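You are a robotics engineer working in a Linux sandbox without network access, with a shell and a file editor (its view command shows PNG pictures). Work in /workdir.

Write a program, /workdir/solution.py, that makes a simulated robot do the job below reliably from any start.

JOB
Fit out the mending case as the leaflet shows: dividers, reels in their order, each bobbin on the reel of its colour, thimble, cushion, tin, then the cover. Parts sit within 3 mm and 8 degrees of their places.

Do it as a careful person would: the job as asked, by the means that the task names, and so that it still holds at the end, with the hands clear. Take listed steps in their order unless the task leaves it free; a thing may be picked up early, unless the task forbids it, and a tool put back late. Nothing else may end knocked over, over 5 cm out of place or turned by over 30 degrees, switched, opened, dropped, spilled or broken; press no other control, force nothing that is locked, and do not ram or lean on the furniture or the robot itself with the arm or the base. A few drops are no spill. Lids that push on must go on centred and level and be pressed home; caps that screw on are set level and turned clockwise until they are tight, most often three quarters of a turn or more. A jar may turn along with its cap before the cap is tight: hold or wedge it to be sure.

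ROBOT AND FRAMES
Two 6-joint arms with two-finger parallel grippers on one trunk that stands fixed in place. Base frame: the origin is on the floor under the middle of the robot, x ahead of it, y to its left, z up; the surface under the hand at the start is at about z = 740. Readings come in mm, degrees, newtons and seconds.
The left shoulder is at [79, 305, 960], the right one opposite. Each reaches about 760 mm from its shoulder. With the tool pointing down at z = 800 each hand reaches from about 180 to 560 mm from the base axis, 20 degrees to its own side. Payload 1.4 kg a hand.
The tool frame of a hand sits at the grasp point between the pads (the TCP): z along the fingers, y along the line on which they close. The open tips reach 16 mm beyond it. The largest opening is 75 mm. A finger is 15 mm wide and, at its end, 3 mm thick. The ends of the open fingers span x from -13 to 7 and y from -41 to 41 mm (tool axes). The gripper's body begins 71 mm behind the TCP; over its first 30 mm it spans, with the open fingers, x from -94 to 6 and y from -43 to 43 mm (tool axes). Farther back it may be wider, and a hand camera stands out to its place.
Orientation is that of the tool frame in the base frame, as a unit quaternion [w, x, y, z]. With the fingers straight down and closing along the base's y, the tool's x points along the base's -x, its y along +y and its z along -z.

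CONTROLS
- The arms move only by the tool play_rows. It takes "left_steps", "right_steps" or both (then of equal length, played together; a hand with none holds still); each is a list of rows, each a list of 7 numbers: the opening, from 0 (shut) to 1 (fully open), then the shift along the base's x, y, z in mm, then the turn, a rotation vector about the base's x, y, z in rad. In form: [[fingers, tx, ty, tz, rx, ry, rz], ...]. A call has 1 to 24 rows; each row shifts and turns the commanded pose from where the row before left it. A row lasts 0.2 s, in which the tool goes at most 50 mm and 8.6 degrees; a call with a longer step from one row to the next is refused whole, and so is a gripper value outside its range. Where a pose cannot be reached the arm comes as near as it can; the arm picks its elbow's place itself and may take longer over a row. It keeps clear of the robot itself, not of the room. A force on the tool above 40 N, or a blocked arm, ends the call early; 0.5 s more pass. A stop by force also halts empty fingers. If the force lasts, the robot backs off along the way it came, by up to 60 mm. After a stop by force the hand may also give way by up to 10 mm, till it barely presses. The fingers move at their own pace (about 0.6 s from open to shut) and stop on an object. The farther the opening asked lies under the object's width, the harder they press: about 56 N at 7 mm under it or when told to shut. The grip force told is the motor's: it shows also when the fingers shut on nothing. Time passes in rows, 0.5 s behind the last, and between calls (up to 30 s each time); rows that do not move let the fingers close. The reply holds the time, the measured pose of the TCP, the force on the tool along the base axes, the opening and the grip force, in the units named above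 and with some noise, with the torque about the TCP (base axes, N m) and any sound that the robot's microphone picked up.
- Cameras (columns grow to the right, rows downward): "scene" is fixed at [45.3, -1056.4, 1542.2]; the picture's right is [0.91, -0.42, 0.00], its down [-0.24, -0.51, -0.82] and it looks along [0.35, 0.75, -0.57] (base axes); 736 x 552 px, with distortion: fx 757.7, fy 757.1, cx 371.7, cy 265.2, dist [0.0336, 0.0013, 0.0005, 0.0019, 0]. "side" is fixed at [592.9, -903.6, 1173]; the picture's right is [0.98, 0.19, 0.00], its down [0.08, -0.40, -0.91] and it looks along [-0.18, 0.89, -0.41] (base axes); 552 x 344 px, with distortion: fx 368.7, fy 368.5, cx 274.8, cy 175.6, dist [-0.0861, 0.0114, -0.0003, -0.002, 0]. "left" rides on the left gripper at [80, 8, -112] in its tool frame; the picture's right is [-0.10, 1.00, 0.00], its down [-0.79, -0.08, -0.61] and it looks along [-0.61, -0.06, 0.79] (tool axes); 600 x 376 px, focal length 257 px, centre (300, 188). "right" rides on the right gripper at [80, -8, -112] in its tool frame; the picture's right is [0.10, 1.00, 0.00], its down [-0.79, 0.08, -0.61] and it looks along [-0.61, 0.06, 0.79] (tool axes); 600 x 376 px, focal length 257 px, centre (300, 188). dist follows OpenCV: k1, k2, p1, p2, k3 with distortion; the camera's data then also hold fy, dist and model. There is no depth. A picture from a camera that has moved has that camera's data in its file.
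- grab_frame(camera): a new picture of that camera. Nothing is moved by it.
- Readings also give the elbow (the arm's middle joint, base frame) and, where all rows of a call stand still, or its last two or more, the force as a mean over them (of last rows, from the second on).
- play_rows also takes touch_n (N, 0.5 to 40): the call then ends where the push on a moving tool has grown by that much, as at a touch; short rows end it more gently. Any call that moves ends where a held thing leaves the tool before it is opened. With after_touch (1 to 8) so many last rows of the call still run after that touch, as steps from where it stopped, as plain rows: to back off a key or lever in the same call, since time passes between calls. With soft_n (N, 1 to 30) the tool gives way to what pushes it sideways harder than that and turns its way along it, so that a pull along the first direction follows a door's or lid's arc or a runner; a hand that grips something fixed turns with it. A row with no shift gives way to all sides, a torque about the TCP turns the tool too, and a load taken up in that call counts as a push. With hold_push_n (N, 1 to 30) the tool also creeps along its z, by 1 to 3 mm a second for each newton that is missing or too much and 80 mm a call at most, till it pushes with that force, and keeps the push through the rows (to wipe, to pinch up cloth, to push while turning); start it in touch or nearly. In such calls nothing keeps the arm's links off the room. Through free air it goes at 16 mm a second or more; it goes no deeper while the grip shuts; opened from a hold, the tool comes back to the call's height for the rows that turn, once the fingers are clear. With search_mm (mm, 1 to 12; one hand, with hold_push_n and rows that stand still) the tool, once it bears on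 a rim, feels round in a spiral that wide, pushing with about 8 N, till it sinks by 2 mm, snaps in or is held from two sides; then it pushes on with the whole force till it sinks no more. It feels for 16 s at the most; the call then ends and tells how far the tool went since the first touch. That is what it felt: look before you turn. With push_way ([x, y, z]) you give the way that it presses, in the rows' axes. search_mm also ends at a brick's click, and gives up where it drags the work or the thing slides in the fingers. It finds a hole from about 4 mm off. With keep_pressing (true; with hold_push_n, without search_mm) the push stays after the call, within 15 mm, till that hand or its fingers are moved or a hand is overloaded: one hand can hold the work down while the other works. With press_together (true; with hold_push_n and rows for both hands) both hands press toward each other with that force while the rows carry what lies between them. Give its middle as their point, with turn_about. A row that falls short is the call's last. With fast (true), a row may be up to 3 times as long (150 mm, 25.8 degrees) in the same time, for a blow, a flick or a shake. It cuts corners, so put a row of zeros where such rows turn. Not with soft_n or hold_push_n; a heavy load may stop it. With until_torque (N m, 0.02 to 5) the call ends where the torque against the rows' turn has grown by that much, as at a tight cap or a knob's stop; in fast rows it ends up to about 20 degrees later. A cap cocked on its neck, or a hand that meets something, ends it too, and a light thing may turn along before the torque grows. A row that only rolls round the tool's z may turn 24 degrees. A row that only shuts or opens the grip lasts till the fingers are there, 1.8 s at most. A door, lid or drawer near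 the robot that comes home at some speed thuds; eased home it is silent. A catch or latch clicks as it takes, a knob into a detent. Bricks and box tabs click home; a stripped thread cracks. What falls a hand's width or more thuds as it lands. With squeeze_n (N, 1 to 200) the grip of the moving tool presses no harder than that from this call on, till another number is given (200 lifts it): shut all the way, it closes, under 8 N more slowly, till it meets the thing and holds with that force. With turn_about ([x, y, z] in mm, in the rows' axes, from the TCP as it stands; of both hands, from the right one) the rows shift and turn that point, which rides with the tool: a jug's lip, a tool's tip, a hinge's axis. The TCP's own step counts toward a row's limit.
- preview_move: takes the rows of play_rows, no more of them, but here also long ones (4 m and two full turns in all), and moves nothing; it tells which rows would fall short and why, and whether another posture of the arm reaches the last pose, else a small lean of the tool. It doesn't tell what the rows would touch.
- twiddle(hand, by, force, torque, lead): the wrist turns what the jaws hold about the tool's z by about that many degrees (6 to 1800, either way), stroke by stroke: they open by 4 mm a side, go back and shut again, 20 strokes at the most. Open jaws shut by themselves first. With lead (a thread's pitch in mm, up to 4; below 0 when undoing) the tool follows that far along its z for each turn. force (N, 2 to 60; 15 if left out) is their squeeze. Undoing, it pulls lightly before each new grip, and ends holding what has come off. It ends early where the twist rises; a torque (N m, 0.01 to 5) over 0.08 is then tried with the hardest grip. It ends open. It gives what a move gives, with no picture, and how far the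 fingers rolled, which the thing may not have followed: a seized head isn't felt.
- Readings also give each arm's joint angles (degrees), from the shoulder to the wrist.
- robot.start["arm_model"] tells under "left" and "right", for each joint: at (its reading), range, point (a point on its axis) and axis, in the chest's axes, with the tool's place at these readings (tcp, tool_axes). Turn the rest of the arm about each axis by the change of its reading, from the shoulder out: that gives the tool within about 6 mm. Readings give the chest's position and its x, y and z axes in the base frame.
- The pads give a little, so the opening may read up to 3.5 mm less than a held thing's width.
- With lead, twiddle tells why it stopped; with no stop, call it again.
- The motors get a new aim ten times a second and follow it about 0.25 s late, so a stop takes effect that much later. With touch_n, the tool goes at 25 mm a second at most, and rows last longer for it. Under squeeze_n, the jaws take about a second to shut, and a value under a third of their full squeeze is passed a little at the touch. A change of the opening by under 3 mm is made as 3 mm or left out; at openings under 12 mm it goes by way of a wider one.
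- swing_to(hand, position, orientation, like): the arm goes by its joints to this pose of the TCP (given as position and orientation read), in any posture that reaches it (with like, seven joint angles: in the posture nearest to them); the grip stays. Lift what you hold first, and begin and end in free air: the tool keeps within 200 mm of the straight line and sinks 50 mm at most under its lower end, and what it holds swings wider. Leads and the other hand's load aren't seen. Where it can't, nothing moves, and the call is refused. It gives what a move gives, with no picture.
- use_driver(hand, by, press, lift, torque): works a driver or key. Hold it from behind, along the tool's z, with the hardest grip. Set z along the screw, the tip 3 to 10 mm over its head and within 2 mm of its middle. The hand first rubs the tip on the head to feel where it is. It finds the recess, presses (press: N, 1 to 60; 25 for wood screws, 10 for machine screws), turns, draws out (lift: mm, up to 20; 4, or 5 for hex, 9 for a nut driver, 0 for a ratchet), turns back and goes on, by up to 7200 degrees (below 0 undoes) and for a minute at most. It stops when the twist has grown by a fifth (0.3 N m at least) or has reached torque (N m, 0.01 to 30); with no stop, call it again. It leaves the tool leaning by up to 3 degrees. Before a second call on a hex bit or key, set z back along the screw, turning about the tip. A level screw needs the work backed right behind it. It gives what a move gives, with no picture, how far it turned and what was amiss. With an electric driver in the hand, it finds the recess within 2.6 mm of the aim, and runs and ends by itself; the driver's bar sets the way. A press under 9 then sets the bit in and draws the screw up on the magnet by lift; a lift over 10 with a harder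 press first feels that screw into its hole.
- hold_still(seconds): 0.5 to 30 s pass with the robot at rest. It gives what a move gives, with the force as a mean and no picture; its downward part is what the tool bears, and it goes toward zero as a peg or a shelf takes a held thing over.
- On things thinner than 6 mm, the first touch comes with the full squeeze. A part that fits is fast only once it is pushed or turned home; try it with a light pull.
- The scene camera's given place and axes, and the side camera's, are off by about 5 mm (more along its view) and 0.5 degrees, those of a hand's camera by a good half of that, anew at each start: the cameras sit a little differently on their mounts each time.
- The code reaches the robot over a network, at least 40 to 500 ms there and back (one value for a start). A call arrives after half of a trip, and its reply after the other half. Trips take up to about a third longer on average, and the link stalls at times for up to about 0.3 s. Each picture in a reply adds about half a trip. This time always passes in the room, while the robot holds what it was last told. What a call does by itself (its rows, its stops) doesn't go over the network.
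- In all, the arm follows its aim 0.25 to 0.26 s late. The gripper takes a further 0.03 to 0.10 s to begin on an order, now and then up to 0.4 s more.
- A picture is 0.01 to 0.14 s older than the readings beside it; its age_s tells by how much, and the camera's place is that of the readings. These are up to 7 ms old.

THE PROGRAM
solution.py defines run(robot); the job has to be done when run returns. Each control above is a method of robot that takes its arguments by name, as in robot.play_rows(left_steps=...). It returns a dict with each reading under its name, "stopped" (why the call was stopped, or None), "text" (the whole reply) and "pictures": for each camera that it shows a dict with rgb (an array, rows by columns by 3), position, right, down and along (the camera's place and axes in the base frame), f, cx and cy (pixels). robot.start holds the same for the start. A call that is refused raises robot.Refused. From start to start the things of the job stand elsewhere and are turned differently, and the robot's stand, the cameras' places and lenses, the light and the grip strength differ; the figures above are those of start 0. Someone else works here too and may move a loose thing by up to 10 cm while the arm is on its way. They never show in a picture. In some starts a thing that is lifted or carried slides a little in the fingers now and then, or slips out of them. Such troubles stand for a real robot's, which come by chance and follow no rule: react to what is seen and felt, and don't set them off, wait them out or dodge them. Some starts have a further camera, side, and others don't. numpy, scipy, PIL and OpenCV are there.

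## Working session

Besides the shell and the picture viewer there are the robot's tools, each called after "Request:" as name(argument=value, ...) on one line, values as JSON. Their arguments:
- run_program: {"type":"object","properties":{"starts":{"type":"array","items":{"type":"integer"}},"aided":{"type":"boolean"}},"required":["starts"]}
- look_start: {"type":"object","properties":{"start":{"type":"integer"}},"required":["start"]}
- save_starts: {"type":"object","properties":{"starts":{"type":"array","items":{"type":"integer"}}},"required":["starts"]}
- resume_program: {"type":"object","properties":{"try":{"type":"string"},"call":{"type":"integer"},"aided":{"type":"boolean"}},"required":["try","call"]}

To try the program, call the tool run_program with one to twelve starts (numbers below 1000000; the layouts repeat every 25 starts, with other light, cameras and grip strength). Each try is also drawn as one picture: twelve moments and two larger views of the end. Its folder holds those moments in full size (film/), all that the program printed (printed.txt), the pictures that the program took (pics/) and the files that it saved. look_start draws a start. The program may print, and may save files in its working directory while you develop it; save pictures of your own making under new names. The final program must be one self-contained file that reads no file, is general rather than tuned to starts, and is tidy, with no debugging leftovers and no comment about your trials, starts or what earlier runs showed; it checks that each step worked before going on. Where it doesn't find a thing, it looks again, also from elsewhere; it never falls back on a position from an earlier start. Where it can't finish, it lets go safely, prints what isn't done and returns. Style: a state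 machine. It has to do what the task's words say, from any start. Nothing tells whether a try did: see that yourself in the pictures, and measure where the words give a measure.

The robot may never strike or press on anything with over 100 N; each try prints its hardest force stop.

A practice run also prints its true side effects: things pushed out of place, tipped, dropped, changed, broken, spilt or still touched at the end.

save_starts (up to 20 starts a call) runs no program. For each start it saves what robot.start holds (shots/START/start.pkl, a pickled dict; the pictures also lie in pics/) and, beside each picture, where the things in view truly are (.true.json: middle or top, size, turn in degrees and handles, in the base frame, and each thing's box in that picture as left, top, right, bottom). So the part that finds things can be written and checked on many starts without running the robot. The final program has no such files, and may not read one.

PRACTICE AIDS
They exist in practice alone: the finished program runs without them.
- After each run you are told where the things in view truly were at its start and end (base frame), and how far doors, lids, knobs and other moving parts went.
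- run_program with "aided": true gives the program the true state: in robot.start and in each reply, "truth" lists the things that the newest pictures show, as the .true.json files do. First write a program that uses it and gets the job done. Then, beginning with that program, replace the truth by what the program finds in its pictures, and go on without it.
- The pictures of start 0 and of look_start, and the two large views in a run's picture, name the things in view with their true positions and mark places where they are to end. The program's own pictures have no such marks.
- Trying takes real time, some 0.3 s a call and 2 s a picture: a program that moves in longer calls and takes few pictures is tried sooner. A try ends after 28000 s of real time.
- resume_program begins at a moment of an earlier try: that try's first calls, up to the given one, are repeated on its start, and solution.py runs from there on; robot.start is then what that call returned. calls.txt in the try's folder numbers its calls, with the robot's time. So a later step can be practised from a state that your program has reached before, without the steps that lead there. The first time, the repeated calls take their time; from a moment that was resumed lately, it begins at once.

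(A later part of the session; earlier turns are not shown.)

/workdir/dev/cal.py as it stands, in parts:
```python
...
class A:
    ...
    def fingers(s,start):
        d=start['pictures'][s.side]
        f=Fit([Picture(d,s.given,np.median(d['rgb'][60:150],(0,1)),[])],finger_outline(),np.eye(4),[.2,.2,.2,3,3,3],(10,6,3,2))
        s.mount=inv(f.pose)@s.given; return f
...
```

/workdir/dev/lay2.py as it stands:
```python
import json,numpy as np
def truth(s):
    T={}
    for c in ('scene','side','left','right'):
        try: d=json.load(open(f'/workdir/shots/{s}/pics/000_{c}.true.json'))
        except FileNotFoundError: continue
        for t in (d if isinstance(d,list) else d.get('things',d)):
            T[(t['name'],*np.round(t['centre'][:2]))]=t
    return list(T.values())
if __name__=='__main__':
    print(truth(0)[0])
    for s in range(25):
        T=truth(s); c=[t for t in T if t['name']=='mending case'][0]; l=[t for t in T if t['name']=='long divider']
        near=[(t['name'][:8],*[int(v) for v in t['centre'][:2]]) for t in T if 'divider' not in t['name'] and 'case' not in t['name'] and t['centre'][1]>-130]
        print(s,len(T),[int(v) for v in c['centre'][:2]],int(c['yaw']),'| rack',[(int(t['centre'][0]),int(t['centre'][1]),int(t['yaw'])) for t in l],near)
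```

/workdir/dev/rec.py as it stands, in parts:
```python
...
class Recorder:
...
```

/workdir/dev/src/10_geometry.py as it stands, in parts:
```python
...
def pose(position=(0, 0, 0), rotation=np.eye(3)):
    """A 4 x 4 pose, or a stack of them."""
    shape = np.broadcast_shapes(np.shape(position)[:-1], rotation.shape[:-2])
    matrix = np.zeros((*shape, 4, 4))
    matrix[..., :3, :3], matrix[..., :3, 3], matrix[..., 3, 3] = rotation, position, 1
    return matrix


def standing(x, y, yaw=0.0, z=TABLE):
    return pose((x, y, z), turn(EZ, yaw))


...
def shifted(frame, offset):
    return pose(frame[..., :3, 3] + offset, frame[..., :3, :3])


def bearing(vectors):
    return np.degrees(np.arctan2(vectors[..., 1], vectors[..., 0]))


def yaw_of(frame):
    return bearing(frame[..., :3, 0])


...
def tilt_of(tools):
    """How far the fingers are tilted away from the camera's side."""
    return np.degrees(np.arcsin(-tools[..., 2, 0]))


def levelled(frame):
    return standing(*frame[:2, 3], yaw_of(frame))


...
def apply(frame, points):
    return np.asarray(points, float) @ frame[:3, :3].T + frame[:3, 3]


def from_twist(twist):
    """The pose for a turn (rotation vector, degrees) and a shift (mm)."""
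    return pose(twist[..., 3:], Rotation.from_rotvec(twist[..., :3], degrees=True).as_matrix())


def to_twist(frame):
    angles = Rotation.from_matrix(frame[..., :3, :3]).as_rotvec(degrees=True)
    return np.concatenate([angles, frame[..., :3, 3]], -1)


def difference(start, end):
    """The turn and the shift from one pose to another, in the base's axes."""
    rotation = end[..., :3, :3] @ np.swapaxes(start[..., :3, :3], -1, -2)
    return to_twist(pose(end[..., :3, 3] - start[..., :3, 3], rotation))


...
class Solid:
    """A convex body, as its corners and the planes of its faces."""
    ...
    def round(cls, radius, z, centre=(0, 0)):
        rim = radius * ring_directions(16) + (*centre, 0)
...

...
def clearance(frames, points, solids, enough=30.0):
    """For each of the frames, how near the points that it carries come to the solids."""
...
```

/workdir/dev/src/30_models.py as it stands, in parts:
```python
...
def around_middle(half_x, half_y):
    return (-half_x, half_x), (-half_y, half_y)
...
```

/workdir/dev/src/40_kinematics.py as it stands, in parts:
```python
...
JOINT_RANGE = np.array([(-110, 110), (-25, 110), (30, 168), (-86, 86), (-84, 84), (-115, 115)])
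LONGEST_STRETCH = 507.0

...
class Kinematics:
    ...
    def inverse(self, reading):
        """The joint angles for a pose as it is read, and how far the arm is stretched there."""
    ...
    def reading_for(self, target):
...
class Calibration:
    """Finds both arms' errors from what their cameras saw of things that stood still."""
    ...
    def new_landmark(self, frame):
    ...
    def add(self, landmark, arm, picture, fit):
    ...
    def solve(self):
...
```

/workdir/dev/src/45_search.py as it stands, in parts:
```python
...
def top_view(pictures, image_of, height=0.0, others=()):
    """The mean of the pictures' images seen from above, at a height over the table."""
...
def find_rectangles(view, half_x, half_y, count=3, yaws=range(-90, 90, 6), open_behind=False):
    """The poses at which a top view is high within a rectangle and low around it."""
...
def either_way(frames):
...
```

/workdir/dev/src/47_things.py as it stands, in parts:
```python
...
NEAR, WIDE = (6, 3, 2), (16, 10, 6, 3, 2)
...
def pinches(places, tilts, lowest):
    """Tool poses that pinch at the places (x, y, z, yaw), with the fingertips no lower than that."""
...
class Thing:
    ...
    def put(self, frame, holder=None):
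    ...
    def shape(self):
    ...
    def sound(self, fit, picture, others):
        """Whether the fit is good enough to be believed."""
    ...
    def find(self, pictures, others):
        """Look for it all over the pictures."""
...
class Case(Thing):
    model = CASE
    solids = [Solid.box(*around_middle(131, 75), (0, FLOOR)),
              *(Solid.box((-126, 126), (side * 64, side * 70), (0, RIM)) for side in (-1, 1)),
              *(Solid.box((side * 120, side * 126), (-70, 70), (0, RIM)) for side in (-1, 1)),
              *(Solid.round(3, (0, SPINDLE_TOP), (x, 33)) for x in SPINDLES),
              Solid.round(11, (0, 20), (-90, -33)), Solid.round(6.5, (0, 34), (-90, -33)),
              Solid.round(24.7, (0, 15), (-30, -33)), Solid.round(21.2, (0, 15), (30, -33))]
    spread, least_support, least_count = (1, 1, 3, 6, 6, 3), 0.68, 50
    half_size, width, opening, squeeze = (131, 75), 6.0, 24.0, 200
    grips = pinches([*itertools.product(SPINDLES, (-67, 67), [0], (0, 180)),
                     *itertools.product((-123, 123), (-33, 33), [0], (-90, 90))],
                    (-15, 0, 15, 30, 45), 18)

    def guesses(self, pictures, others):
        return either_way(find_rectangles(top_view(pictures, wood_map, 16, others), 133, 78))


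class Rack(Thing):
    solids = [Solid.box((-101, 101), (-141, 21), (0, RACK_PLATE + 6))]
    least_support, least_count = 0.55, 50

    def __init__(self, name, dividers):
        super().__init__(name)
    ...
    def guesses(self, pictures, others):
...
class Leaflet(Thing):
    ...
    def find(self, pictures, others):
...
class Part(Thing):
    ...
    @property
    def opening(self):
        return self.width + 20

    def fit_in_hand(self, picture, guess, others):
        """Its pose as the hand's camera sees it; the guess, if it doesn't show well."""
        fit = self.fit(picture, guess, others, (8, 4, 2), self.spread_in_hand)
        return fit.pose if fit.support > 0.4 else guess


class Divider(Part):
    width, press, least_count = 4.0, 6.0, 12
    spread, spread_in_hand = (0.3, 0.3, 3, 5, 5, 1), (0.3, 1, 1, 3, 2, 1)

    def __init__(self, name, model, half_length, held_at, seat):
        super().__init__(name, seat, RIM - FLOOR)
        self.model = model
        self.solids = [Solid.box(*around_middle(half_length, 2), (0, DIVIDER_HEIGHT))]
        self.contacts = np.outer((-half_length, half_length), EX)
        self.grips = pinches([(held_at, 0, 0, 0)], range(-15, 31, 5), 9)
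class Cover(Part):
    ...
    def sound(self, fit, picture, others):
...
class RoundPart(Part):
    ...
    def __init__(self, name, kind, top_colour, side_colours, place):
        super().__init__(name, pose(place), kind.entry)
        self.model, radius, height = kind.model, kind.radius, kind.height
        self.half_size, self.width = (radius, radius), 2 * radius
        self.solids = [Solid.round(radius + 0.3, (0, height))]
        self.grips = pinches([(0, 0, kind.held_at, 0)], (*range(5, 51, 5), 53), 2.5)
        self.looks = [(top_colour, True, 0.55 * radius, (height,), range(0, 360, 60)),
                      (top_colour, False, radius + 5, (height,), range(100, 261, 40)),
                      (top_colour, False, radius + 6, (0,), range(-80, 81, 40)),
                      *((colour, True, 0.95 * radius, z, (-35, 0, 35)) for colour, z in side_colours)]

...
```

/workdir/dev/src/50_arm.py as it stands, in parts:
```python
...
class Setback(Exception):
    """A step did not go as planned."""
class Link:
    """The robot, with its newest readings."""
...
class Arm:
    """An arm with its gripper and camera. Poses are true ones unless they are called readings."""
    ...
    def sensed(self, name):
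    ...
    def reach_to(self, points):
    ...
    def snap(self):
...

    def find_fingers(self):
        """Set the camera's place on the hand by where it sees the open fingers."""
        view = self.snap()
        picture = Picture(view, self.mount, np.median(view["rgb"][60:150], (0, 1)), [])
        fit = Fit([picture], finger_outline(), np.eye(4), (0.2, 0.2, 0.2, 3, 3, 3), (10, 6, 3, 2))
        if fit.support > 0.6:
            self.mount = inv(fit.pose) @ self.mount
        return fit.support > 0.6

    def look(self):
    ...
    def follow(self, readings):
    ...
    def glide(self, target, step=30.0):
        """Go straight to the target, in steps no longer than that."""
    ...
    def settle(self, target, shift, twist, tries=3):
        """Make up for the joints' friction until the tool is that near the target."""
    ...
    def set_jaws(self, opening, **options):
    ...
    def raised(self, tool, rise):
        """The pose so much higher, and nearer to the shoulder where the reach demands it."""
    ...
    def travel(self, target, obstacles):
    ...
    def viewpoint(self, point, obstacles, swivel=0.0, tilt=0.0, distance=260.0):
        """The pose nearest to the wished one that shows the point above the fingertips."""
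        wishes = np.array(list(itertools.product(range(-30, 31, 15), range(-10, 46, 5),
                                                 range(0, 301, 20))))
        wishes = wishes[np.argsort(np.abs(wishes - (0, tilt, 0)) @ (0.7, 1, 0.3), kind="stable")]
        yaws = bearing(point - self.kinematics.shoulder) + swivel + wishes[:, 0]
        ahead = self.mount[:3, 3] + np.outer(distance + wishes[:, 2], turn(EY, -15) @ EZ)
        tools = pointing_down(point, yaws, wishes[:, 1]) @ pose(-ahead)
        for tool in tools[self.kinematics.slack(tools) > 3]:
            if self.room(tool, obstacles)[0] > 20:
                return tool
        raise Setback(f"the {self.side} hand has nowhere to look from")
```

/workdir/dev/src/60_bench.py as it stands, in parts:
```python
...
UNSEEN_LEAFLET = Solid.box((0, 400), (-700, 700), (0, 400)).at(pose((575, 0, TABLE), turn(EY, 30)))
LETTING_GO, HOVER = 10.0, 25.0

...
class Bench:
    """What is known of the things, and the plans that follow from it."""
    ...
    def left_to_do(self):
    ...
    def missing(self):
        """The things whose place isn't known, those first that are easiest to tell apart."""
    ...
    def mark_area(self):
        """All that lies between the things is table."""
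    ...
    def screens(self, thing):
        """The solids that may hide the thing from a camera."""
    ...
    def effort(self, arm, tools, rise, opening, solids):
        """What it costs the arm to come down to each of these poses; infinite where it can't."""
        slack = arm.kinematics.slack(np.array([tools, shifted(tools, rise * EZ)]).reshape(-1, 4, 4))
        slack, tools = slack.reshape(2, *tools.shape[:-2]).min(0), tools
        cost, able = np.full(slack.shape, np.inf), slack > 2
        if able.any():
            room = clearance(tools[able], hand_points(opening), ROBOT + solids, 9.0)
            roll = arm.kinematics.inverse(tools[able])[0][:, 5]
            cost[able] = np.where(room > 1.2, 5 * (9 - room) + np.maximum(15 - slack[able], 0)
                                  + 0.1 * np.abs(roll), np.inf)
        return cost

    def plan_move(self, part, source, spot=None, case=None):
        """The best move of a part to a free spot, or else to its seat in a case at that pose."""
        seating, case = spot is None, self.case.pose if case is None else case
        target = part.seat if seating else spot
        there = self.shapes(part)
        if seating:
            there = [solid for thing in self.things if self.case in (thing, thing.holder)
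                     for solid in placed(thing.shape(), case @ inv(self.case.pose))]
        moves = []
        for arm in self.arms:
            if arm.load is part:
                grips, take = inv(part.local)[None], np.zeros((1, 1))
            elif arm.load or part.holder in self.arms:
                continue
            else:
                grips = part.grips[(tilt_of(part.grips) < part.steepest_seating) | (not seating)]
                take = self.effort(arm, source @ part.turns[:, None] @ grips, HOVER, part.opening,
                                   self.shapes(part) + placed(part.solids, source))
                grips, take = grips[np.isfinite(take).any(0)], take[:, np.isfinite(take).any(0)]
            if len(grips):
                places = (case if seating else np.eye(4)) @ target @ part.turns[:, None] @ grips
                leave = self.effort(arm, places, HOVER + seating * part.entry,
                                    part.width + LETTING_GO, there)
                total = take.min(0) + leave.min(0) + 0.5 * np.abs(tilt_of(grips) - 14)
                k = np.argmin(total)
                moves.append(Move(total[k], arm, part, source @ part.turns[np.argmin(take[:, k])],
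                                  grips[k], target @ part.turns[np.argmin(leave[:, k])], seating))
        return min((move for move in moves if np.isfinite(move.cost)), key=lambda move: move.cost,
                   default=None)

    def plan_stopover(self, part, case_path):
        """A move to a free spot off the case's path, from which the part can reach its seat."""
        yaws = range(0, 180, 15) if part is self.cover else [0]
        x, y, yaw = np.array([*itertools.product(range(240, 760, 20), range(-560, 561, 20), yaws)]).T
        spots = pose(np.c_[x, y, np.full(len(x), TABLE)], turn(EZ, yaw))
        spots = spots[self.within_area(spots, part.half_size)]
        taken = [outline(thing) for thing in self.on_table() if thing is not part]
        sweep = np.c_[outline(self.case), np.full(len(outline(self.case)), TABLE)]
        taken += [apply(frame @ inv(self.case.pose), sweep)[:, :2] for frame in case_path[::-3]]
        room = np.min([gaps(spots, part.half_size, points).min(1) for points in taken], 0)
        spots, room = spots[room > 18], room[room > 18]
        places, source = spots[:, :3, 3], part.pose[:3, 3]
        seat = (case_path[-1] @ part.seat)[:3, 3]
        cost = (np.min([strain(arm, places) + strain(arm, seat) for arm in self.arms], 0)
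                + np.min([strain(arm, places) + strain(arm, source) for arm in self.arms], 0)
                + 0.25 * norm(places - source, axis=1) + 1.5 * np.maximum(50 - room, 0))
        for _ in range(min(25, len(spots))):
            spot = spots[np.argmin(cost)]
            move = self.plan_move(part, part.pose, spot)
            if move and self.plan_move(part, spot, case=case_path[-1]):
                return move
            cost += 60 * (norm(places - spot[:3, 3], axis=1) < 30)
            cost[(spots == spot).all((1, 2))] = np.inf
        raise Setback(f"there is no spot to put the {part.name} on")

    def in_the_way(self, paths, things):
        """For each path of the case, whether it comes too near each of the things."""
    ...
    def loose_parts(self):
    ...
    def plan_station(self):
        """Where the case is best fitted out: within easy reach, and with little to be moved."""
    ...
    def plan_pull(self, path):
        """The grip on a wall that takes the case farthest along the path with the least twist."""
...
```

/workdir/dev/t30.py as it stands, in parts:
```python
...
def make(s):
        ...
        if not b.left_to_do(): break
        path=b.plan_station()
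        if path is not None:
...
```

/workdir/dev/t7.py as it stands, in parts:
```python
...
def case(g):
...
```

```bash
cd /workdir/dev; python - <<'EOF'
p='/workdir/dev/src/47_things.py'; s=open(p).read()
s=s.replace('''    def opening(self):
        return self.width + 20
''','''    def opening(self):
        return self.width + 20

    @property
    def release(self):
        """The opening that lets go of it, which the compartments limit."""
        return min(self.width + 10, 47)
''')
s=s.replace("half_size, width, opening, squeeze = (131, 75), 6.0, 24.0, 200","half_size, width, opening, release, squeeze = (131, 75), 6.0, 24.0, 20.0, 200")
open(p,'w').write(s)
p='/workdir/dev/src/60_bench.py'; s=open(p).read()
s=s.replace("LETTING_GO, HOVER = 10.0, 25.0","HOVER = 25.0")
s=s.replace('''HOVER + seating * part.entry,
                                    part.width + LETTING_GO, there)''','''HOVER + seating * part.entry, part.release, there)''')
open(p,'w').write(s)
p='t30.py'; s=open(p).read()
s=s.replace("path=b.plan_station()","path=None if shown else b.plan_station()")
open(p,'w').write(s)
EOF
export OMP_NUM_THREADS=1 OPENBLAS_NUM_THREADS=1; (python t30.py "range(0,12)" > /tmp/a.txt &  python t30.py "range(12,25)" > /tmp/b.txt; wait); cat /tmp/a.txt /tmp/b.txt
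```

```text
0 9 clear thimble l15 PULL r [123. -31.] t15 [   0. -106.   30.] -> [460. -20.] 11/11 ldi:l15/52 s1:l30/95 s2:l10/82 s3:l10/82 rre:r25/25 bre:r15/18 gre:r25/26 bre:r15/19 rbo:r25/42 ~bbo:r40/14 bbo:r15/35 gbo:r15/36 bbo:r15/36 tth:l25/24 ccu:r20/42 tti:r30/34 cco:l40/27
1 4 ldi:l20/59 s1:l25/61 s2:l25/61 s3:l25/60 rre:r15/21 bre:r15/20 gre:r20/23 bre:l15/20 rbo:r15/35 ~bbo:r35/11 bbo:r15/35 gbo:r20/39 bbo:l20/39 tth:r25/28 ccu:r30/59 tti:r30/30 cco:l45/41
2 3 ldi:l15/49 s1:l10/80 s2:l10/81 s3:l5/82 rre:l15/22 bre:r20/24 gre:r15/20 bre:r15/20 rbo:l15/36 bbo:r20/39 gbo:r15/36 bbo:r15/36 tth:l10/13 ccu:r20/46 tti:r15/21 cco:l20/11
3 4 ldi:l15/50 s1:l10/79 s2:l10/79 s3:l10/80 rre:l30/42 bre:l30/32 gre:l25/29 bre:l25/29 rbo:l30/46 ~bbo:r15/1 bbo:l15/35 ~gbo:l40/21 gbo:l15/36 bbo:l20/39 tth:l10/13 ~ccu:r25/6 ccu:l15/43 tti:l15/22 cco:l45/41
4 14 clear black reel r15 clear black bobbin l15 PULL l [-95. -67.] t30 [ -60. -185.  -24.] -> [480.  40.] 20/20 ldi:l15/50 s1:l10/80 s2:l10/80 s3:l10/81 ~rre:r45/17 rre:l30/31 bre:r30/37 gre:r25/25 bre:r20/23 SETBACK there is no spot to put the red bobbin on
5 16 clear blue reel r15 clear black reel l15 clear blue bobbin l15 PULL r [95. 67.] t30 [  60. -131.  -99.] -> [440.  60.] 18/18 ldi:l15/51 s1:l15/76 s2:l15/76 s3:l10/77 ~rre:r15/1 rre:l30/33 bre:l15/25 gre:r15/18 bre:l15/22 ~rbo:r50/18 rbo:l15/36 bbo:l15/36 gbo:r15/36 bbo:r20/39 tth:l5/14 ccu:r20/39 tti:r15/20 cco:l45/28
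6 10 clear tin l15 PULL r [-92. -67.] t15 [  0. -94. -51.] -> [440.  60.] 10/10 ldi:l15/46 s1:l25/60 s2:l25/60 s3:l25/60 rre:r15/19 bre:l15/18 gre:r30/30 bre:l15/18 rbo:r15/36 bbo:r20/38 gbo:l20/39 ~bbo:r15/1 bbo:l15/35 tth:l15/14 ccu:r25/49 tti:l15/19 ~cco:l50/31 cco:l45/32
7 12 clear black reel r15 clear green bobbin r15 PULL l [25. 67.] t30 [-30. -78. -78.] -> [400.  40.] 12/12 ldi:l15/44 s1:l0/72 s2:l5/71 s3:l5/71 rre:r20/27 bre:l20/20 gre:r20/29 bre:r20/27 rbo:r20/38 bbo:l15/35 gbo:r15/36 bbo:r20/39 tth:r5/13 ccu:r20/44 tti:r15/24 cco:l25/21
8 13 clear green bobbin r15 clear tin l15 PULL r [-98. -67.] t45 [  30. -138.  -76.] -> [480.  60.] 16/16 ldi:l15/50 s1:l25/58 s2:l25/58 s3:l25/59 rre:r15/16 bre:r20/19 gre:r30/33 bre:l30/30 rbo:r15/35 bbo:r20/39 gbo:l15/36 ~bbo:r45/16 bbo:l15/36 tth:l10/12 ~ccu:r53/25 ccu:r15/40 tti:l20/24 ~cco:l55/36 cco:l30/19
9 18 clear blue reel r15 clear black reel r15 clear red bobbin l15 clear green bobbin r30 PULL r [-92. -67.] t15 [   0.  -99. -137.] -> [400. -40.] 16/16 ldi:l15/49 s1:l25/60 s2:l25/60 s3:l25/61 rre:r15/19 bre:r15/18 gre:r15/18 bre:r20/21 rbo:l15/35 bbo:r10/38 gbo:r15/36 bbo:r20/39 tth:l10/14 ccu:r15/39 tti:r15/19 cco:l35/24
10 12 clear black reel r15 clear cushion l15 PULL l [-25.  67.] t30 [   0. -166.  -48.] -> [440.   0.] 16/16 ldi:l15/53 s1:l25/62 s2:l25/61 s3:l25/61 ~rre:r50/20 rre:r15/22 bre:r20/23 gre:r15/20 bre:r15/19 rbo:r30/45 bbo:r15/36 gbo:r15/35 bbo:r15/36 tth:r10/13 ccu:l20/42 tti:r20/25 ~cco:l55/36 cco:l20/10
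11 15 clear blue reel r15 clear red bobbin l15 clear thimble r15 PULL l [38. 67.] t45 [   0. -181.   10.] -> [440.   0.] 17/17 ldi:l15/54 s1:l25/62 s2:l25/61 s3:l25/61 rre:r15/23 bre:r15/20 gre:r15/20 bre:r15/20 rbo:l20/39 bbo:r20/39 gbo:r15/36 bbo:r15/36 tth:r15/14 ccu:r20/41 tti:r30/30 ~cco:l55/40 cco:l30/22
12 22 clear black reel r30 clear blue bobbin l15 clear black bobbin r15 clear thimble r15 clear tin r15 PULL l [ 82. -67.] t45 [   0. -148. -104.] -> [440. -20.] 17/17 ldi:l15/47 s1:l10/81 s2:l10/81 s3:l20/86 rre:r25/26 ~bre:l53/28 bre:l15/19 gre:r15/21 bre:r15/22 rbo:r25/43 bbo:l15/35 gbo:r15/36 bbo:r15/35 tth:r10/13 ccu:r20/41 tti:r15/22 ~cco:l60/44 cco:l20/13
13 12 clear black reel r15 clear black bobbin r15 PULL l [-92. -67.] t15 [ 15. -69. -49.] -> [420.  60.] 9/9 ldi:l15/47 s1:l25/59 s2:l25/60 s3:l25/60 rre:r15/19 ~bre:r45/16 bre:r15/18 ~gre:r50/19 gre:r25/27 bre:l15/18 rbo:r15/35 bbo:r15/36 gbo:r25/42 bbo:l15/36 tth:l10/13 ccu:r15/39 tti:r15/19 cco:l35/28
14 6 PULL l [35. 67.] t30 [ -15. -126.  -60.] -> [440.  40.] 13/13 ldi:l15/53 s1:l25/64 s2:l25/65 s3:l25/66 rre:l20/20 bre:r15/22 gre:r15/22 bre:r20/24 rbo:r30/45 bbo:r15/35 gbo:l15/36 bbo:r15/36 tth:r20/19 ~ccu:r35/12 ccu:r20/44 tti:r25/28 cco:l45/34
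15 12 clear red reel r15 clear thimble r15 PULL r [-95. -67.] t30 [  60.  -76. -164.] -> [440. -20.] 20/20 ldi:l15/53 s1:l25/58 s2:l25/57 s3:l25/56 rre:r15/20 ~bre:r45/16 bre:r15/19 gre:r15/19 bre:r20/21 rbo:r25/43 bbo:r20/40 gbo:r15/36 SETBACK there is no spot to put the black bobbin on
16 5 PULL l [35. 67.] t30 [ -15. -120.  -70.] -> [420.  40.] 13/13 ldi:l15/51 s1:l25/62 s2:l25/61 s3:l25/61 rre:r15/23 bre:l15/17 gre:l15/18 bre:r15/21 rbo:r15/36 bbo:r15/35 gbo:r15/36 bbo:r15/35 ~tth:r35/11 tth:r15/14 ccu:r20/43 tti:r20/27 cco:l45/37
17 17 clear red reel r15 clear red bobbin r15 clear green bobbin l20 clear tin r15 PULL l [123.  41.] t45 [   0. -212.   13.] -> [480. -20.] 19/19 ldi:l30/59 s1:l25/57 s2:l25/56 s3:l25/55 rre:r15/20 bre:r15/19 gre:r15/19 bre:r25/24 rbo:r15/35 ~bbo:r35/11 bbo:r15/36 gbo:l15/35 bbo:r25/42 tth:r15/17 ~ccu:r40/13 ccu:r20/41 tti:r25/26 ~cco:l70/48 cco:l40/29
18 7 PULL l [123. -31.] t15 [   0.  -23. -130.] -> [480.   0.] 13/13 ldi:l15/58 s1:l25/60 s2:l25/59 s3:l25/59 rre:r15/21 ~bre:l45/16 bre:l15/19 gre:r15/20 ~bre:l40/14 bre:l15/21 rbo:r25/41 bbo:r15/36 gbo:l15/36 bbo:l15/35 tth:r30/27 ccu:r30/54 tti:r25/27 ~cco:l55/34 cco:l30/20
19 8 clear cushion l15 PULL l [-123.  -31.] t15 [  15. -127.  -92.] -> [480.  20.] 15/15 ldi:l15/50 s1:l25/56 s2:l25/57 s3:l25/57 rre:r15/16 SETBACK there is no spot to put the blue reel on
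20 12 clear blue reel r15 clear black reel r15 PULL l [ 85. -67.] t30 [  15. -126.    9.] -> [400.   0.] 12/12 ldi:l15/46 s1:l10/82 s2:l10/82 s3:l10/82 rre:r20/23 bre:r15/21 gre:r20/24 bre:r15/22 rbo:r20/42 bbo:r15/36 gbo:r15/35 bbo:r15/37 tth:r10/13 ccu:r20/41 tti:r15/23 cco:l30/21
21 10 clear green bobbin l15 PULL l [ 88. -67.] t15 [   0. -100.  -94.] -> [400. -20.] 13/13 ldi:l15/48 s1:l10/84 s2:l10/85 s3:l15/85 rre:r20/22 bre:r20/23 gre:r15/21 bre:r15/22 rbo:r15/36 bbo:r15/35 gbo:l15/36 bbo:r20/41 tth:r10/13 ~ccu:l53/31 ccu:l15/40 ~tti:r45/16 tti:r15/22 ~cco:l55/36 cco:l20/10
22 9 clear cushion l15 PULL l [22. 67.] t45 [   0. -145.  -38.] -> [380.  20.] 14/14 ldi:l15/47 s1:l10/85 s2:l10/86 s3:l0/86 rre:r20/23 bre:r25/27 gre:r15/22 bre:r15/23 rbo:r15/41 bbo:r15/36 gbo:r15/40 bbo:r15/36 tth:r25/23 ccu:l15/40 tti:r15/23 cco:l30/23
23 6 PULL l [-92. -67.] t15 [  0. -61. -39.] -> [440.  60.] 8/8 ldi:l15/46 s1:l25/62 s2:l25/62 s3:l25/62 rre:r15/21 ~bre:r45/17 bre:r20/25 gre:r30/30 bre:l25/24 rbo:r15/35 bbo:r20/39 SETBACK there is no spot to put the green bobbin on
24 6 PULL l [25. 67.] t30 [ 30. -53.   8.] -> [400.  40.] 8/8 ldi:l15/46 s1:l0/82 s2:l0/79 s3:l0/77 rre:l15/18 bre:r20/25 gre:r20/25 bre:l20/22 rbo:r20/43 bbo:r15/38 gbo:l15/36 bbo:l30/45 tth:r5/13 ccu:r25/52 tti:r15/24 cco:l30/24
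```

```bash
cd /workdir/dev; cat > t31.py <<'EOF'
from t30 import *
for s in range(25):
    b=make(s)
    for p in b.loose_parts():
        a=min(b.arms,key=lambda a:a.reach_to(p.pose[:3,3])); r=a.reach_to(p.pose[:3,3])
        if r>675:
            az=bearing(p.pose[:3,3]-a.kinematics.shoulder); h=p.grips[0][2,3]
            out=[]
            for t in (50,53,55,57,60,63):
                g=pinches([(0,0,{28.6:22,20.6:6,18:12,41:17,34:28}[round(p.width,1)],0)],[t],2.5)
                if len(g):
                    T=standing(*p.pose[:2,3],az)@g[0]; out.append(f'{t}: {a.kinematics.inverse(a.kinematics.reading_for(T))[1]:.0f} cam{clearance(g,BODY_POINTS,[Solid.box(*around_middle(500,500),(-99,0))])[0]:.0f}')
            print(s,p.name,p.pose[:2,3],round(r),out)
EOF
python t31.py
```

```text
4 cushion [ 730. -137.] 690 ['50: 505 cam25', '53: 495 cam17', '55: 489 cam11', '57: 483 cam6']
8 cushion [ 738. -173.] 690 ['50: 505 cam25', '53: 496 cam17', '55: 489 cam11', '57: 484 cam6']
12 blue reel [745. 190.] 694 ['50: 509 cam30', '53: 499 cam22', '55: 493 cam16', '57: 487 cam11']
15 black bobbin [ 761. -250.] 703 ['50: 519 cam17', '53: 509 cam9', '55: 503 cam3']
19 blue reel [ 731. -104.] 699 ['50: 515 cam30', '53: 505 cam22', '55: 498 cam16', '57: 492 cam11']
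21 cushion [685.  -7.] 690 ['50: 506 cam25', '53: 496 cam17', '55: 490 cam11', '57: 484 cam6']
23 green bobbin [711.  42.] 700 ['50: 516 cam17', '53: 506 cam9', '55: 500 cam3']
```

```bash
cd /workdir/dev; python - <<'EOF'
p='/workdir/dev/src/47_things.py'; s=open(p).read()
s=s.replace("(*range(5, 51, 5), 53), 2.5)","(*range(5, 51, 5), 53, 54.5, 57), 2.5)")
open(p,'w').write(s)
p='/workdir/dev/src/40_kinematics.py'; s=open(p).read()
s=s.replace("LONGEST_STRETCH = 507.0","LONGEST_STRETCH = 513.0")
open(p,'w').write(s)
p='/workdir/dev/src/60_bench.py'; s=open(p).read()
s=s.replace('''        slack = arm.kinematics.slack(np.array([tools, shifted(tools, rise * EZ)]).reshape(-1, 4, 4))
        slack, tools = slack.reshape(2, *tools.shape[:-2]).min(0), tools
        cost, able = np.full(slack.shape, np.inf), slack > 2
''','''        slack = np.minimum(*map(arm.kinematics.slack, (tools, shifted(tools, rise * EZ))))
        cost, able = np.full(slack.shape, np.inf), slack > 1
''').replace("np.maximum(15 - slack[able], 0)","np.maximum(20 - slack[able], 0) ** 2 / 8")
s=s.replace('''        for _ in range(min(25, len(spots))):
            spot = spots[np.argmin(cost)]
            move = self.plan_move(part, part.pose, spot)
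            if move and self.plan_move(part, spot, case=case_path[-1]):
                return move
            cost += 60 * (norm(places - spot[:3, 3], axis=1) < 30)
            cost[(spots == spot).all((1, 2))] = np.inf
        raise Setback(f"there is no spot to put the {part.name} on")
''','''        halfway = None
        for _ in range(min(30, len(spots))):
            k = np.argmin(cost)
            move = self.plan_move(part, part.pose, spots[k])
            if move and self.plan_move(part, spots[k], case=case_path[-1]):
                return move
            if move and not halfway and norm(places[k] - source) > 50:
                halfway = move
            cost += 60 * (norm(places - places[k], axis=1) < 45)
            cost[k] = np.inf
        if not halfway:
            raise Setback(f"there is no spot to put the {part.name} on")
        return halfway
''')
open(p,'w').write(s)
p='/workdir/dev/src/50_arm.py'; s=open(p).read()
s=s.replace("tools[self.kinematics.slack(tools) > 3]","tools[self.kinematics.slack(tools) > 6]")
open(p,'w').write(s)
EOF
cat > src/70_job.py <<'EOF'
# ---------------------------------------------------------------- the job

State = enum.Enum("State", "CALIBRATE SEARCH PLAN PULL_CASE PICK SET_DOWN SEAT CHECK RECOVER "
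                           "FINISH DONE")

# Views as (swivel, tilt, distance), and the points of the table to look at as (x, y, tilt).
CALIBRATION_VIEWS = ((0, 5, 260), (55, 0, 260), (25, 25, 280), (-25, 25, 280), (-55, 0, 260),
                     (0, 30, 380))
TABLE_POINTS = ((660, 100, 15), (660, 290, 15), (660, 480, 15), (480, 480, 5), (480, 290, 5),
                (480, 100, 5), (300, 100, 0), (300, 290, 0), (300, 480, 0))
SETBACKS_PER_PART = 8


class Job:
    """The state machine. Each state is the method of its name, which returns the next state."""

    def __init__(self, robot):
        self.link = Link(robot)
        self.arms = [Arm(self.link, "right"), Arm(self.link, "left")]
        self.bench = Bench(self.arms)
        self.case = self.bench.case
        self.calibrated, self.station, self.move, self.pull = False, None, None, None
        self.last_seen, self.confirmed = {}, set()
        self.setbacks = collections.Counter()

    def run(self):
        state = State.CALIBRATE
        while state is not State.DONE:
            state = self.step(state)

    def step(self, state):
        try:
            return getattr(self, state.name.lower())()
        except Setback as setback:
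            print(f"{state.name}: {setback}")
            stage = len(self.bench.left_to_do())
            self.setbacks[stage] += 1
            if self.setbacks[stage] > SETBACKS_PER_PART + 2:
                return self.report()
            giving_up = self.setbacks[stage] > SETBACKS_PER_PART
            return State.FINISH if giving_up else State.RECOVER

    # ---- states

    def calibrate(self):
        """Learn each arm's errors from several views of the case."""
        calibration, landmark = Calibration(self.arms), None
        for arm in self.arms:
            if not arm.find_fingers():
                self.look_at(arm, (400, 250 * arm.sign), 0, 0, 340)
                arm.find_fingers()
        for arm in self.arms:
            self.glimpse_case(arm)
            views = 0
            for view in CALIBRATION_VIEWS:
                picture = self.look_at(arm, self.case.pose[:2, 3], *view)
                before, fit = self.case.pose, self.case.fit_roughly(picture)
                if not fit:
                    self.glimpse_case(arm)
                    continue
                if landmark is None or views and norm(difference(before, fit.pose)[3:5]) > 25:
                    landmark = calibration.new_landmark(fit.pose)
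                calibration.add(landmark, arm, picture, fit)
                calibration.solve()
                self.case.put(standing(*calibration.landmarks[landmark]))
                views += 1
            if views < 4:
                raise Setback(f"the {arm.side} hand saw too little of the case")
        self.calibrated = True
        return State.SEARCH

    def search(self):
        """Find what is missing: first where it was last seen, then all over the table."""
        bench = self.bench
        for pictures in self.ways_to_look():
            for thing in bench.missing():
                if thing.find(pictures, bench.screens(thing)):
                    was = self.last_seen.pop(thing, None)
                    if was is not None and norm(was - thing.pose[:2, 3]) < 8:
                        self.confirmed.add(thing)
            if not bench.missing():
                if bench.area is None:
                    bench.mark_area()
                return State.PLAN
        raise Setback("not found: " + ", ".join(thing.name for thing in bench.missing()))

    def plan(self):
        bench = self.bench
        if not self.calibrated:
            return State.CALIBRATE
        if bench.missing():
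            return State.SEARCH
        if not bench.left_to_do():
            return State.FINISH
        if self.station is None or norm(difference(self.station, self.case.pose)) > 12:
            path = bench.plan_station()
            if path is not None:
                loose = bench.loose_parts()
                for part in itertools.compress(loose, bench.in_the_way(path, loose)):
                    self.move = bench.plan_stopover(part, path)
                    return State.PICK
                self.pull = bench.plan_pull(path)
                return State.PULL_CASE
            self.station = self.case.pose
        part = next((arm.load for arm in self.arms if arm.load), bench.left_to_do()[0])
        due = part is bench.left_to_do()[0]
        self.move = bench.plan_move(part, part.pose) if due else None
        if not self.move and isinstance(part, Divider):
            self.station = None
            raise Setback(f"the {part.name} can't be brought to its place")
        self.move = self.move or bench.plan_stopover(part, self.case.pose[None])
        return State.PICK

    def pull_case(self):
        """Slide the case over the table by one of its walls."""
        _, arm, grip, path = self.pull
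        self.take_hold(arm, self.case, grip)
        for stop in np.array_split(path[1:], len(path) // 6 + 1):
            arm.glide(stop[-1] @ grip, 10)
            self.case.put(arm.pose @ inv(grip))
            self.measure(self.case, arm.look())
            if norm(difference(stop[-1], self.case.pose) * (2, 2, 2, 1, 1, 1)) > 22:
                break
        self.let_go(arm, self.case)
        self.measure(self.case, arm.look())
        return State.PLAN

    def pick(self):
        _, arm, part, source, grip, _, seating = self.move
        if arm.load is not part:
            part.put(source, part.holder)
            self.take_hold(arm, part, grip)
            slide = to_twist(inv(arm.pose) @ part.pose @ grip) * (0, 1, 0, 1, 0, 1)
            part.put(arm.pose @ from_twist(slide) @ inv(grip), arm)
            arm.load = part
            arm.glide(arm.raised(arm.pose, 12), 6)
            arm.glide(arm.raised(arm.pose, 25), 13)
            self.measure_load(arm, arm.look())
        return State.SEAT if seating else State.SET_DOWN

    def set_down(self):
        _, arm, part, _, _, spot, _ = self.move
        self.go(arm, arm.raised(spot @ inv(part.local), 30))
        self.measure_load(arm, arm.look())
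        arm.glide(shifted(spot, 8 * EZ) @ inv(part.local), 12)
        arm.glide(shifted(spot, -1.5 * EZ) @ inv(part.local), 4)
        part.put(levelled(part.pose))
        self.let_go(arm, part)
        self.measure(part, arm.look())
        return State.PLAN

    def seat(self):
        """Lower the part into its place, watching it and the case in the same pictures."""
        _, arm, part, _, _, seat, _ = self.move
        self.go(arm, self.over_seat(seat, part.entry + HOVER))
        self.sight(seat)
        for offset in part.offsets:
            aim = seat @ standing(*offset, 0)
            self.line_up(aim)
            if all(self.lower(aim, height) for height in part.stages()):
                arm.glide(shifted(arm.pose, part.press / 2 * EZ))
                part.put(self.case.pose @ seat, self.case)
                self.let_go(arm, part)
                return State.CHECK
            arm.glide(shifted(arm.pose, (part.entry + 8 - self.sight(seat)[2, 3]) * EZ), 8)
        raise Setback(f"the {part.name} does not go in")

    def check(self):
        """See that the part sits where it should, now that the hand has let go."""
        _, arm, part, _, _, seat, _ = self.move
        for view in (None, (0, 15, 200), (40, 15, 200), (-40, 15, 200)):
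            picture = self.look_at(arm, part.pose[:2, 3], *view) if view else arm.look()
            self.measure(self.case, picture)
            if part.sits(picture, self.bench.screens(part)):
                print(f"in place: {part.name}")
                return State.PLAN
        self.lose(part)
        raise Setback(f"the {part.name} is not in its place")

    def recover(self):
        """Take stock of what the hands hold, and bring them up into free air."""
        for arm in self.arms:
            if arm.load and not self.grips(arm, arm.load):
                self.lose(arm.load)
                arm.load = None
            if not arm.load and arm.opening == 0:
                arm.set_jaws(max(arm.width + 10, 20))
            rise = TABLE + 125 - arm.pose[2, 3]
            if rise > 5:
                arm.glide(arm.raised(arm.pose, rise), 15)
        return State.PLAN

    def finish(self):
        """Put down what is still held, and take the hands away."""
        for arm in self.arms:
            if arm.load:
                self.move = self.bench.plan_stopover(arm.load, self.case.pose[None])
                self.set_down()
        for arm in self.arms:
            arm.travel(arm.rest, self.bench.obstacles(arm))
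        return self.report()

    def report(self):
        names = [part.name for part in self.bench.left_to_do()]
        print("not done: " + ", ".join(names) if names else "the case is fitted out")
        return State.DONE

    # ---- looking

    def go(self, arm, target):
        """Move an arm, once the other one is out of the way."""
        for other in self.arms:
            if other is not arm and norm(difference(other.pose, other.rest)[3:]) > 40:
                other.travel(other.rest, self.bench.obstacles(other))
        arm.travel(target, self.bench.obstacles(arm))

    def look_at(self, arm, place, swivel, tilt, distance):
        point, obstacles = np.array([*place, TABLE]), self.bench.obstacles(arm)
        self.go(arm, arm.viewpoint(point, obstacles, swivel, tilt, distance))
        return arm.look()

    def glimpse_case(self, arm):
        """Find the case roughly, with an arm whose errors aren't known yet."""
        for place in ((540, 40), (680, 40), (400, 40), (540, 240 * arm.sign)):
            picture = self.look_at(arm, place, 0, 10, 340)
            fits = [self.case.fit_roughly(picture, guess)
                    for guess in self.case.guesses([picture], ())]
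            if any(fits):
                best = max(filter(None, fits), key=lambda fit: fit.count * fit.support ** 4)
                self.case.put(levelled(best.pose))
                return
        raise Setback("the case is not in sight")

    def ways_to_look(self):
        """Ever wider sets of pictures to search in."""
        for place in list(self.last_seen.values()):
            arm = min(self.arms, key=lambda arm: arm.reach_to(np.r_[place, 0]) + 150 * bool(arm.load))
            yield [self.look_at(arm, place, swivel, 15, 280) for swivel in (-25, 25)]
        for swivel, back in ((0, 0), (30, 60), (-30, -60)):
            yield [self.look_at(arm, (x - back, y * arm.sign), swivel, tilt, 280)
                   for arm in self.arms[::-1] for x, y, tilt in TABLE_POINTS]

    def lose(self, thing):
        self.last_seen[thing] = thing.pose[:2, 3]
        thing.put(None)

    def measure(self, thing, picture):
        """Measure a thing anew; one that was just confirmed from elsewhere needn't show well."""
        if not thing.follow(picture, self.bench.screens(thing)) and thing not in self.confirmed:
            self.lose(self.bench.rack if thing.holder is self.bench.rack else thing)
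            raise Setback(f"the {thing.name} is not where it was")

    def measure_load(self, arm, picture):
        part = arm.load
        if not self.grips(arm, part):
            raise Setback(f"the {part.name} has slipped out")
        part.put(part.fit_in_hand(picture, part.pose, self.bench.screens(part)), arm)

    # ---- handling

    @staticmethod
    def grips(arm, thing):
        return thing.width - min(4.5, 0.6 * thing.width) < arm.width < thing.width + 2.5

    def take_hold(self, arm, thing, grip):
        arm.set_jaws(thing.opening)
        self.go(arm, arm.raised(thing.pose @ grip, 70))
        for rise in (HOVER, 0):
            before = thing.pose
            self.measure(thing, arm.look())
            if norm(difference(before, thing.pose)[3:]) > 15:
                raise Setback(f"the {thing.name} has been moved")
            arm.glide(arm.raised(thing.pose @ grip, rise), 15)
        arm.settle(thing.pose @ grip, 1.5, 0.6, 2)
        self.confirmed.discard(thing)
        arm.set_jaws(0, squeeze_n=thing.squeeze)
        if not self.grips(arm, thing):
            raise Setback(f"the fingers missed the {thing.name}")

    def let_go(self, arm, thing):
        arm.set_jaws(thing.release)
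        arm.load = None
        arm.glide(arm.raised(arm.pose, 15), 8)
        arm.glide(arm.raised(arm.pose, 50), 25)

    def over_seat(self, aim, height):
        """The tool's pose that holds the part at that height over an aim in the case."""
        return self.case.pose @ shifted(aim, height * EZ) @ inv(self.move.part.local)

    def sight(self, aim):
        """The held part's pose as seen from an aim in the case."""
        arm, part = self.move.arm, self.move.part
        picture = arm.look()
        self.measure(self.case, picture)
        if part is not self.bench.cover:
            self.measure_load(arm, picture)
        return inv(self.case.pose @ aim) @ part.pose

    def line_up(self, aim):
        """Bring the part just over its entry, as nearly in line as the joints' friction allows."""
        arm, part = self.move.arm, self.move.part
        for allowed in (1.0, 1.2, 1.4, 1.6):
            arm.glide(self.over_seat(aim, part.entry + 5), 10)
            off = apply(self.sight(aim), part.contacts) - part.contacts
            if norm(off[:, :2], axis=1).max() < allowed:
                return

    def lower(self, aim, height):
        """Lower the part to that height over its seat; False if it catches on the way."""
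        arm, part = self.move.arm, self.move.part
        arm.glide(self.over_seat(aim, height), 4)
        return self.sight(aim)[2, 3] < max(height + 3.5, 2)


def run(robot):
    Job(robot).run()
EOF
python - <<'EOF'
p='/workdir/dev/src/47_things.py'; s=open(p).read()
s=s.replace('''        return either_way(find_rectangles(top_view(pictures, wood_map, 16, others), 133, 78))
''','''        return either_way(find_rectangles(top_view(pictures, wood_map, 16, others), 133, 78))

    def fit_roughly(self, picture, guess=None):
        """Its fit in a picture whose pose may be some degrees off, or None."""
        guess = self.pose if guess is None else guess
        fit = self.fit(picture, guess, (), (20, 12, 8, 4, 2), (3, 3, 4, 15, 15, 10))
        return fit if self.sound(fit, picture, ()) else None
''')
s=s.replace('''        return fit.pose if fit.support > 0.4 else guess
''','''        return fit.pose if fit.support > 0.4 else guess

    def stages(self):
        """The heights over its seat at which its way down is checked."""
        return [self.entry - 8, -self.press] if self.entry > 10 else [-self.press]

    def sits(self, picture, others):
        """Whether the picture shows it in its seat."""
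        fit = self.fit(picture, self.pose, others, NEAR, (1.5, 1.5, self.spread[2], 1.5, 1.5, 1.5))
        off = to_twist(inv(self.pose) @ fit.pose)
        return self.sound(fit, picture, others) and norm(off[3:]) < 2.8 and norm(off[:3]) < 5
''')
open(p,'w').write(s)
p='/workdir/dev/src/50_arm.py'; s=open(p).read()
s=s.replace('''    def find_fingers(self):
        """Set the camera's place on the hand by where it sees the open fingers."""
        view = self.snap()
''','''    def find_fingers(self):
        """Set the camera's place on the hand by where it sees the open fingers."""
        view = self.snap()
''')
open(p,'w').write(s)
EOF
cat > main.py <<'EOF'
"""dev wrapper: records, logs, checkpoints"""
import lib,os,time,json,builtins
from lib import *
from rec import Recorder
LOG=[None,None]
def log(*a): print(LOG[1].n,*a,file=LOG[0],flush=True)
def wrap_(cls,name,after):
    f=getattr(cls,name)
    def g(self,*a,**k):
        r=f(self,*a,**k); after(self,r,*a,**k); return r
    setattr(cls,name,g)
def afit(self,r,picture,guess,others,reaches,spread=None):
    if JOB[0] and JOB[0].state!=State.SEARCH: log('   fit',self.name,len(reaches),f'{r.support:.2f} {r.count:.0f}',to_twist(inv(guess)@r.pose).round(1))
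JOB=[None]
wrap_(Thing,'fit',afit); wrap_(Cover,'fit',afit)
wrap_(Job,'sight',lambda s,r,aim:log('  sight',to_twist(r).round(1),'F',s.move.arm.sensed('ft_force'),'w',s.move.arm.width))
wrap_(Job,'take_hold',lambda s,r,arm,t,g:log('  hold',t.name,difference(t.pose@g,arm.pose).round(1),'F',arm.sensed('ft_force'),'w',arm.width))
wrap_(Thing,'put',lambda s,r,f,h=None:log('   found',s.name,f[:3,3].round(1),round(yaw_of(f),1)) if f is not None and JOB[0] and JOB[0].state==State.SEARCH else None)
def say(*a):
    log('PRINT',*a)
    if not str(a[0]).startswith('in place'): builtins.print(LOG[1].n,*a)
lib.print=say
def save(job,name):
    r=job.link.robot; rd=job.link.readings; job.link.robot=None; job.link.readings={k:v for k,v in rd.items() if k!='pictures'}
    pickle.dump(job,open(name,'wb')); job.link.robot=r; job.link.readings=rd
def load(path,robot):
    job=pickle.load(open(path,'rb')); job.link.robot=robot
    fresh=Bench(job.arms)
    for old,new in zip(job.bench.things,fresh.things):
        for k,v in new.__dict__.items():
            if k not in('holder','local','dividers') and not(k in DYNAMIC and k in old.__dict__): old.__dict__[k]=v
    return job
DYNAMIC=('gripped','lying')
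def drive(job,state,until=None,cks=True):
    JOB[0]=job
    while state is not State.DONE:
        job.state=state; m=job.move
        extra=''
        if state==State.PICK: extra=f'{m.part.name} {m.arm.side} tilt {tilt_of(m.grip):.0f} cost {m.cost:.0f} from {m.source[:2,3].round()} yaw {yaw_of(m.source):.0f} to {m.target[:2,3].round()} yaw {yaw_of(m.target):.0f} seat {m.seating}'
        if state==State.PULL_CASE: p=job.pull; extra=f'{p.arm.side} {p.grip[:3,3].round()} tilt {tilt_of(p.grip):.0f} {p.path[0][:2,3].round()} by {difference(p.path[0],p.path[-1]).round()}'
        log('STATE',state.name,extra,f't={job.link.readings["time"]:.0f} cpu={time.process_time():.0f}')
        if cks: os.makedirs('ck',exist_ok=True); save(job,f'ck/{LOG[1].n}_{state.name}.pk')
        if until and until(job,state): return
        state=job.step(state)
def run(robot):
    cfg=json.load(open('/workdir/dev/cfg.json')); ck=cfg.get('ck')
    LOG[0]=open('log.txt','w'); LOG[1]=robot=Recorder(robot,int(os.path.basename(ck).split('_')[0]) if ck else 0)
    until=eval('lambda job,state:'+cfg.get('until','False'))
    if ck: job=load(ck,robot); drive(job,job.state,until)
    else: drive(Job(robot),State.CALIBRATE,until)
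EOF
echo '{}' > cfg.json; cat /workdir/solution.py; sed -i 's/exp9/main/' /workdir/solution.py
export OMP_NUM_THREADS=1 OPENBLAS_NUM_THREADS=1; python -c "import main"; (python t30.py "[4,15]" > /tmp/a.txt &  python t30.py "[19,23]" > /tmp/b.txt; wait); cat /tmp/a.txt /tmp/b.txt
```

```text
import sys
sys.path.insert(0, '/workdir/dev')
from exp9 import runTraceback (most recent call last):
  File "/workdir/dev/t30.py", line 28, in <module>
    path=None if shown else b.plan_station()
                            ~~~~~~~~~~~~~~^^
  File "/workdir/dev/src/60_bench.py", line 184, in plan_station
    if all(self.plan_move(part, part.pose, case=trial)
       ~~~^^^^^^^^^^^^^^^^^^^^^^^^^^^^^^^^^^^^^^^^^^^^
           for part in dividers[::-1] for trial in trials):
           ^^^^^^^^^^^^^^^^^^^^^^^^^^^^^^^^^^^^^^^^^^^^^^^
  File "/workdir/dev/src/60_bench.py", line 184, in <genexpr>
    if all(self.plan_move(part, part.pose, case=trial)
           ~~~~~~~~~~~~~~^^^^^^^^^^^^^^^^^^^^^^^^^^^^^
  File "/workdir/dev/src/60_bench.py", line 108, in plan_move
    take = self.effort(arm, source @ part.turns[:, None] @ grips, HOVER, part.opening,
                       self.shapes(part) + placed(part.solids, source))
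  File "/workdir/dev/src/60_bench.py", line 83, in effort
    slack = np.minimum(*map(arm.kinematics.slack, (tools, shifted(tools, rise * EZ))))
  File "/workdir/dev/src/40_kinematics.py", line 70, in slack
    joints, stretch = self.inverse(self.reading_for(target))
                                   ~~~~~~~~~~~~~~~~^^^^^^^^
  File "/workdir/dev/src/40_kinematics.py", line 65, in reading_for
    reading = reading @ inv(self.truth_for(reading)) @ target
                            ~~~~~~~~~~~~~~^^^^^^^^^
  File "/workdir/dev/src/40_kinematics.py", line 59, in truth_for
    joints, _ = self.inverse(reading)
                ~~~~~~~~~~~~^^^^^^^^^
  File "/workdir/dev/src/40_kinematics.py", line 35, in inverse
    hand = Rotation.from_matrix(turn(EZ, -swing) @ rotation).as_euler("YXZ")
                                ~~~~^^^^^^^^^^^^
  File "/workdir/dev/src/10_geometry.py", line 8, in turn
    return Rotation.from_rotvec(np.multiply.outer(degrees, axis), degrees=True).as_matrix()
           ~~~~~~~~~~~~~~~~~~~~^^^^^^^^^^^^^^^^^^^^^^^^^^^^^^^^^^^^^^^^^^^^^^^^
  File "scipy/spatial/transform/_rotation.pyx", line 1280, in scipy.spatial.transform._rotation.Rotation.from_rotvec
ValueError: Expected `rot_vec` to have shape (3,) or (N, 3), got (2, 10, 3)
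Traceback (most recent call last):
  File "/workdir/dev/t30.py", line 28, in <module>
    path=None if shown else b.plan_station()
                            ~~~~~~~~~~~~~~^^
  File "/workdir/dev/src/60_bench.py", line 184, in plan_station
    if all(self.plan_move(part, part.pose, case=trial)
       ~~~^^^^^^^^^^^^^^^^^^^^^^^^^^^^^^^^^^^^^^^^^^^^
  File "/workdir/dev/src/60_bench.py", line 184, in <genexpr>
    if all(self.plan_move(part, part.pose, case=trial)
           ~~~~~~~~~~~~~~^^^^^^^^^^^^^^^^^^^^^^^^^^^^^
  File "/workdir/dev/src/60_bench.py", line 108, in plan_move
    take = self.effort(arm, source @ part.turns[:, None] @ grips, HOVER, part.opening,
  File "/workdir/dev/src/60_bench.py", line 83, in effort
    slack = np.minimum(*map(arm.kinematics.slack, (tools, shifted(tools, rise * EZ))))
  File "/workdir/dev/src/40_kinematics.py", line 70, in slack
    joints, stretch = self.inverse(self.reading_for(target))
                                   ~~~~~~~~~~~~~~~~^^^^^^^^
  File "/workdir/dev/src/40_kinematics.py", line 65, in reading_for
    reading = reading @ inv(self.truth_for(reading)) @ target
                            ~~~~~~~~~~~~~~^^^^^^^^^
  File "/workdir/dev/src/40_kinematics.py", line 59, in truth_for
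    joints, _ = self.inverse(reading)
                ~~~~~~~~~~~~^^^^^^^^^
  File "/workdir/dev/src/40_kinematics.py", line 35, in inverse
    hand = Rotation.from_matrix(turn(EZ, -swing) @ rotation).as_euler("YXZ")
                                ~~~~^^^^^^^^^^^^
  File "/workdir/dev/src/10_geometry.py", line 8, in turn
    return Rotation.from_rotvec(np.multiply.outer(degrees, axis), degrees=True).as_matrix()
           ~~~~~~~~~~~~~~~~~~~~^^^^^^^^^^^^^^^^^^^^^^^^^^^^^^^^^^^^^^^^^^^^^^^^
  File "scipy/spatial/transform/_rotation.pyx", line 1280, in scipy.spatial.transform._rotation.Rotation.from_rotvec
ValueError: Expected `rot_vec` to have shape (3,) or (N, 3), got (2, 10, 3)
```

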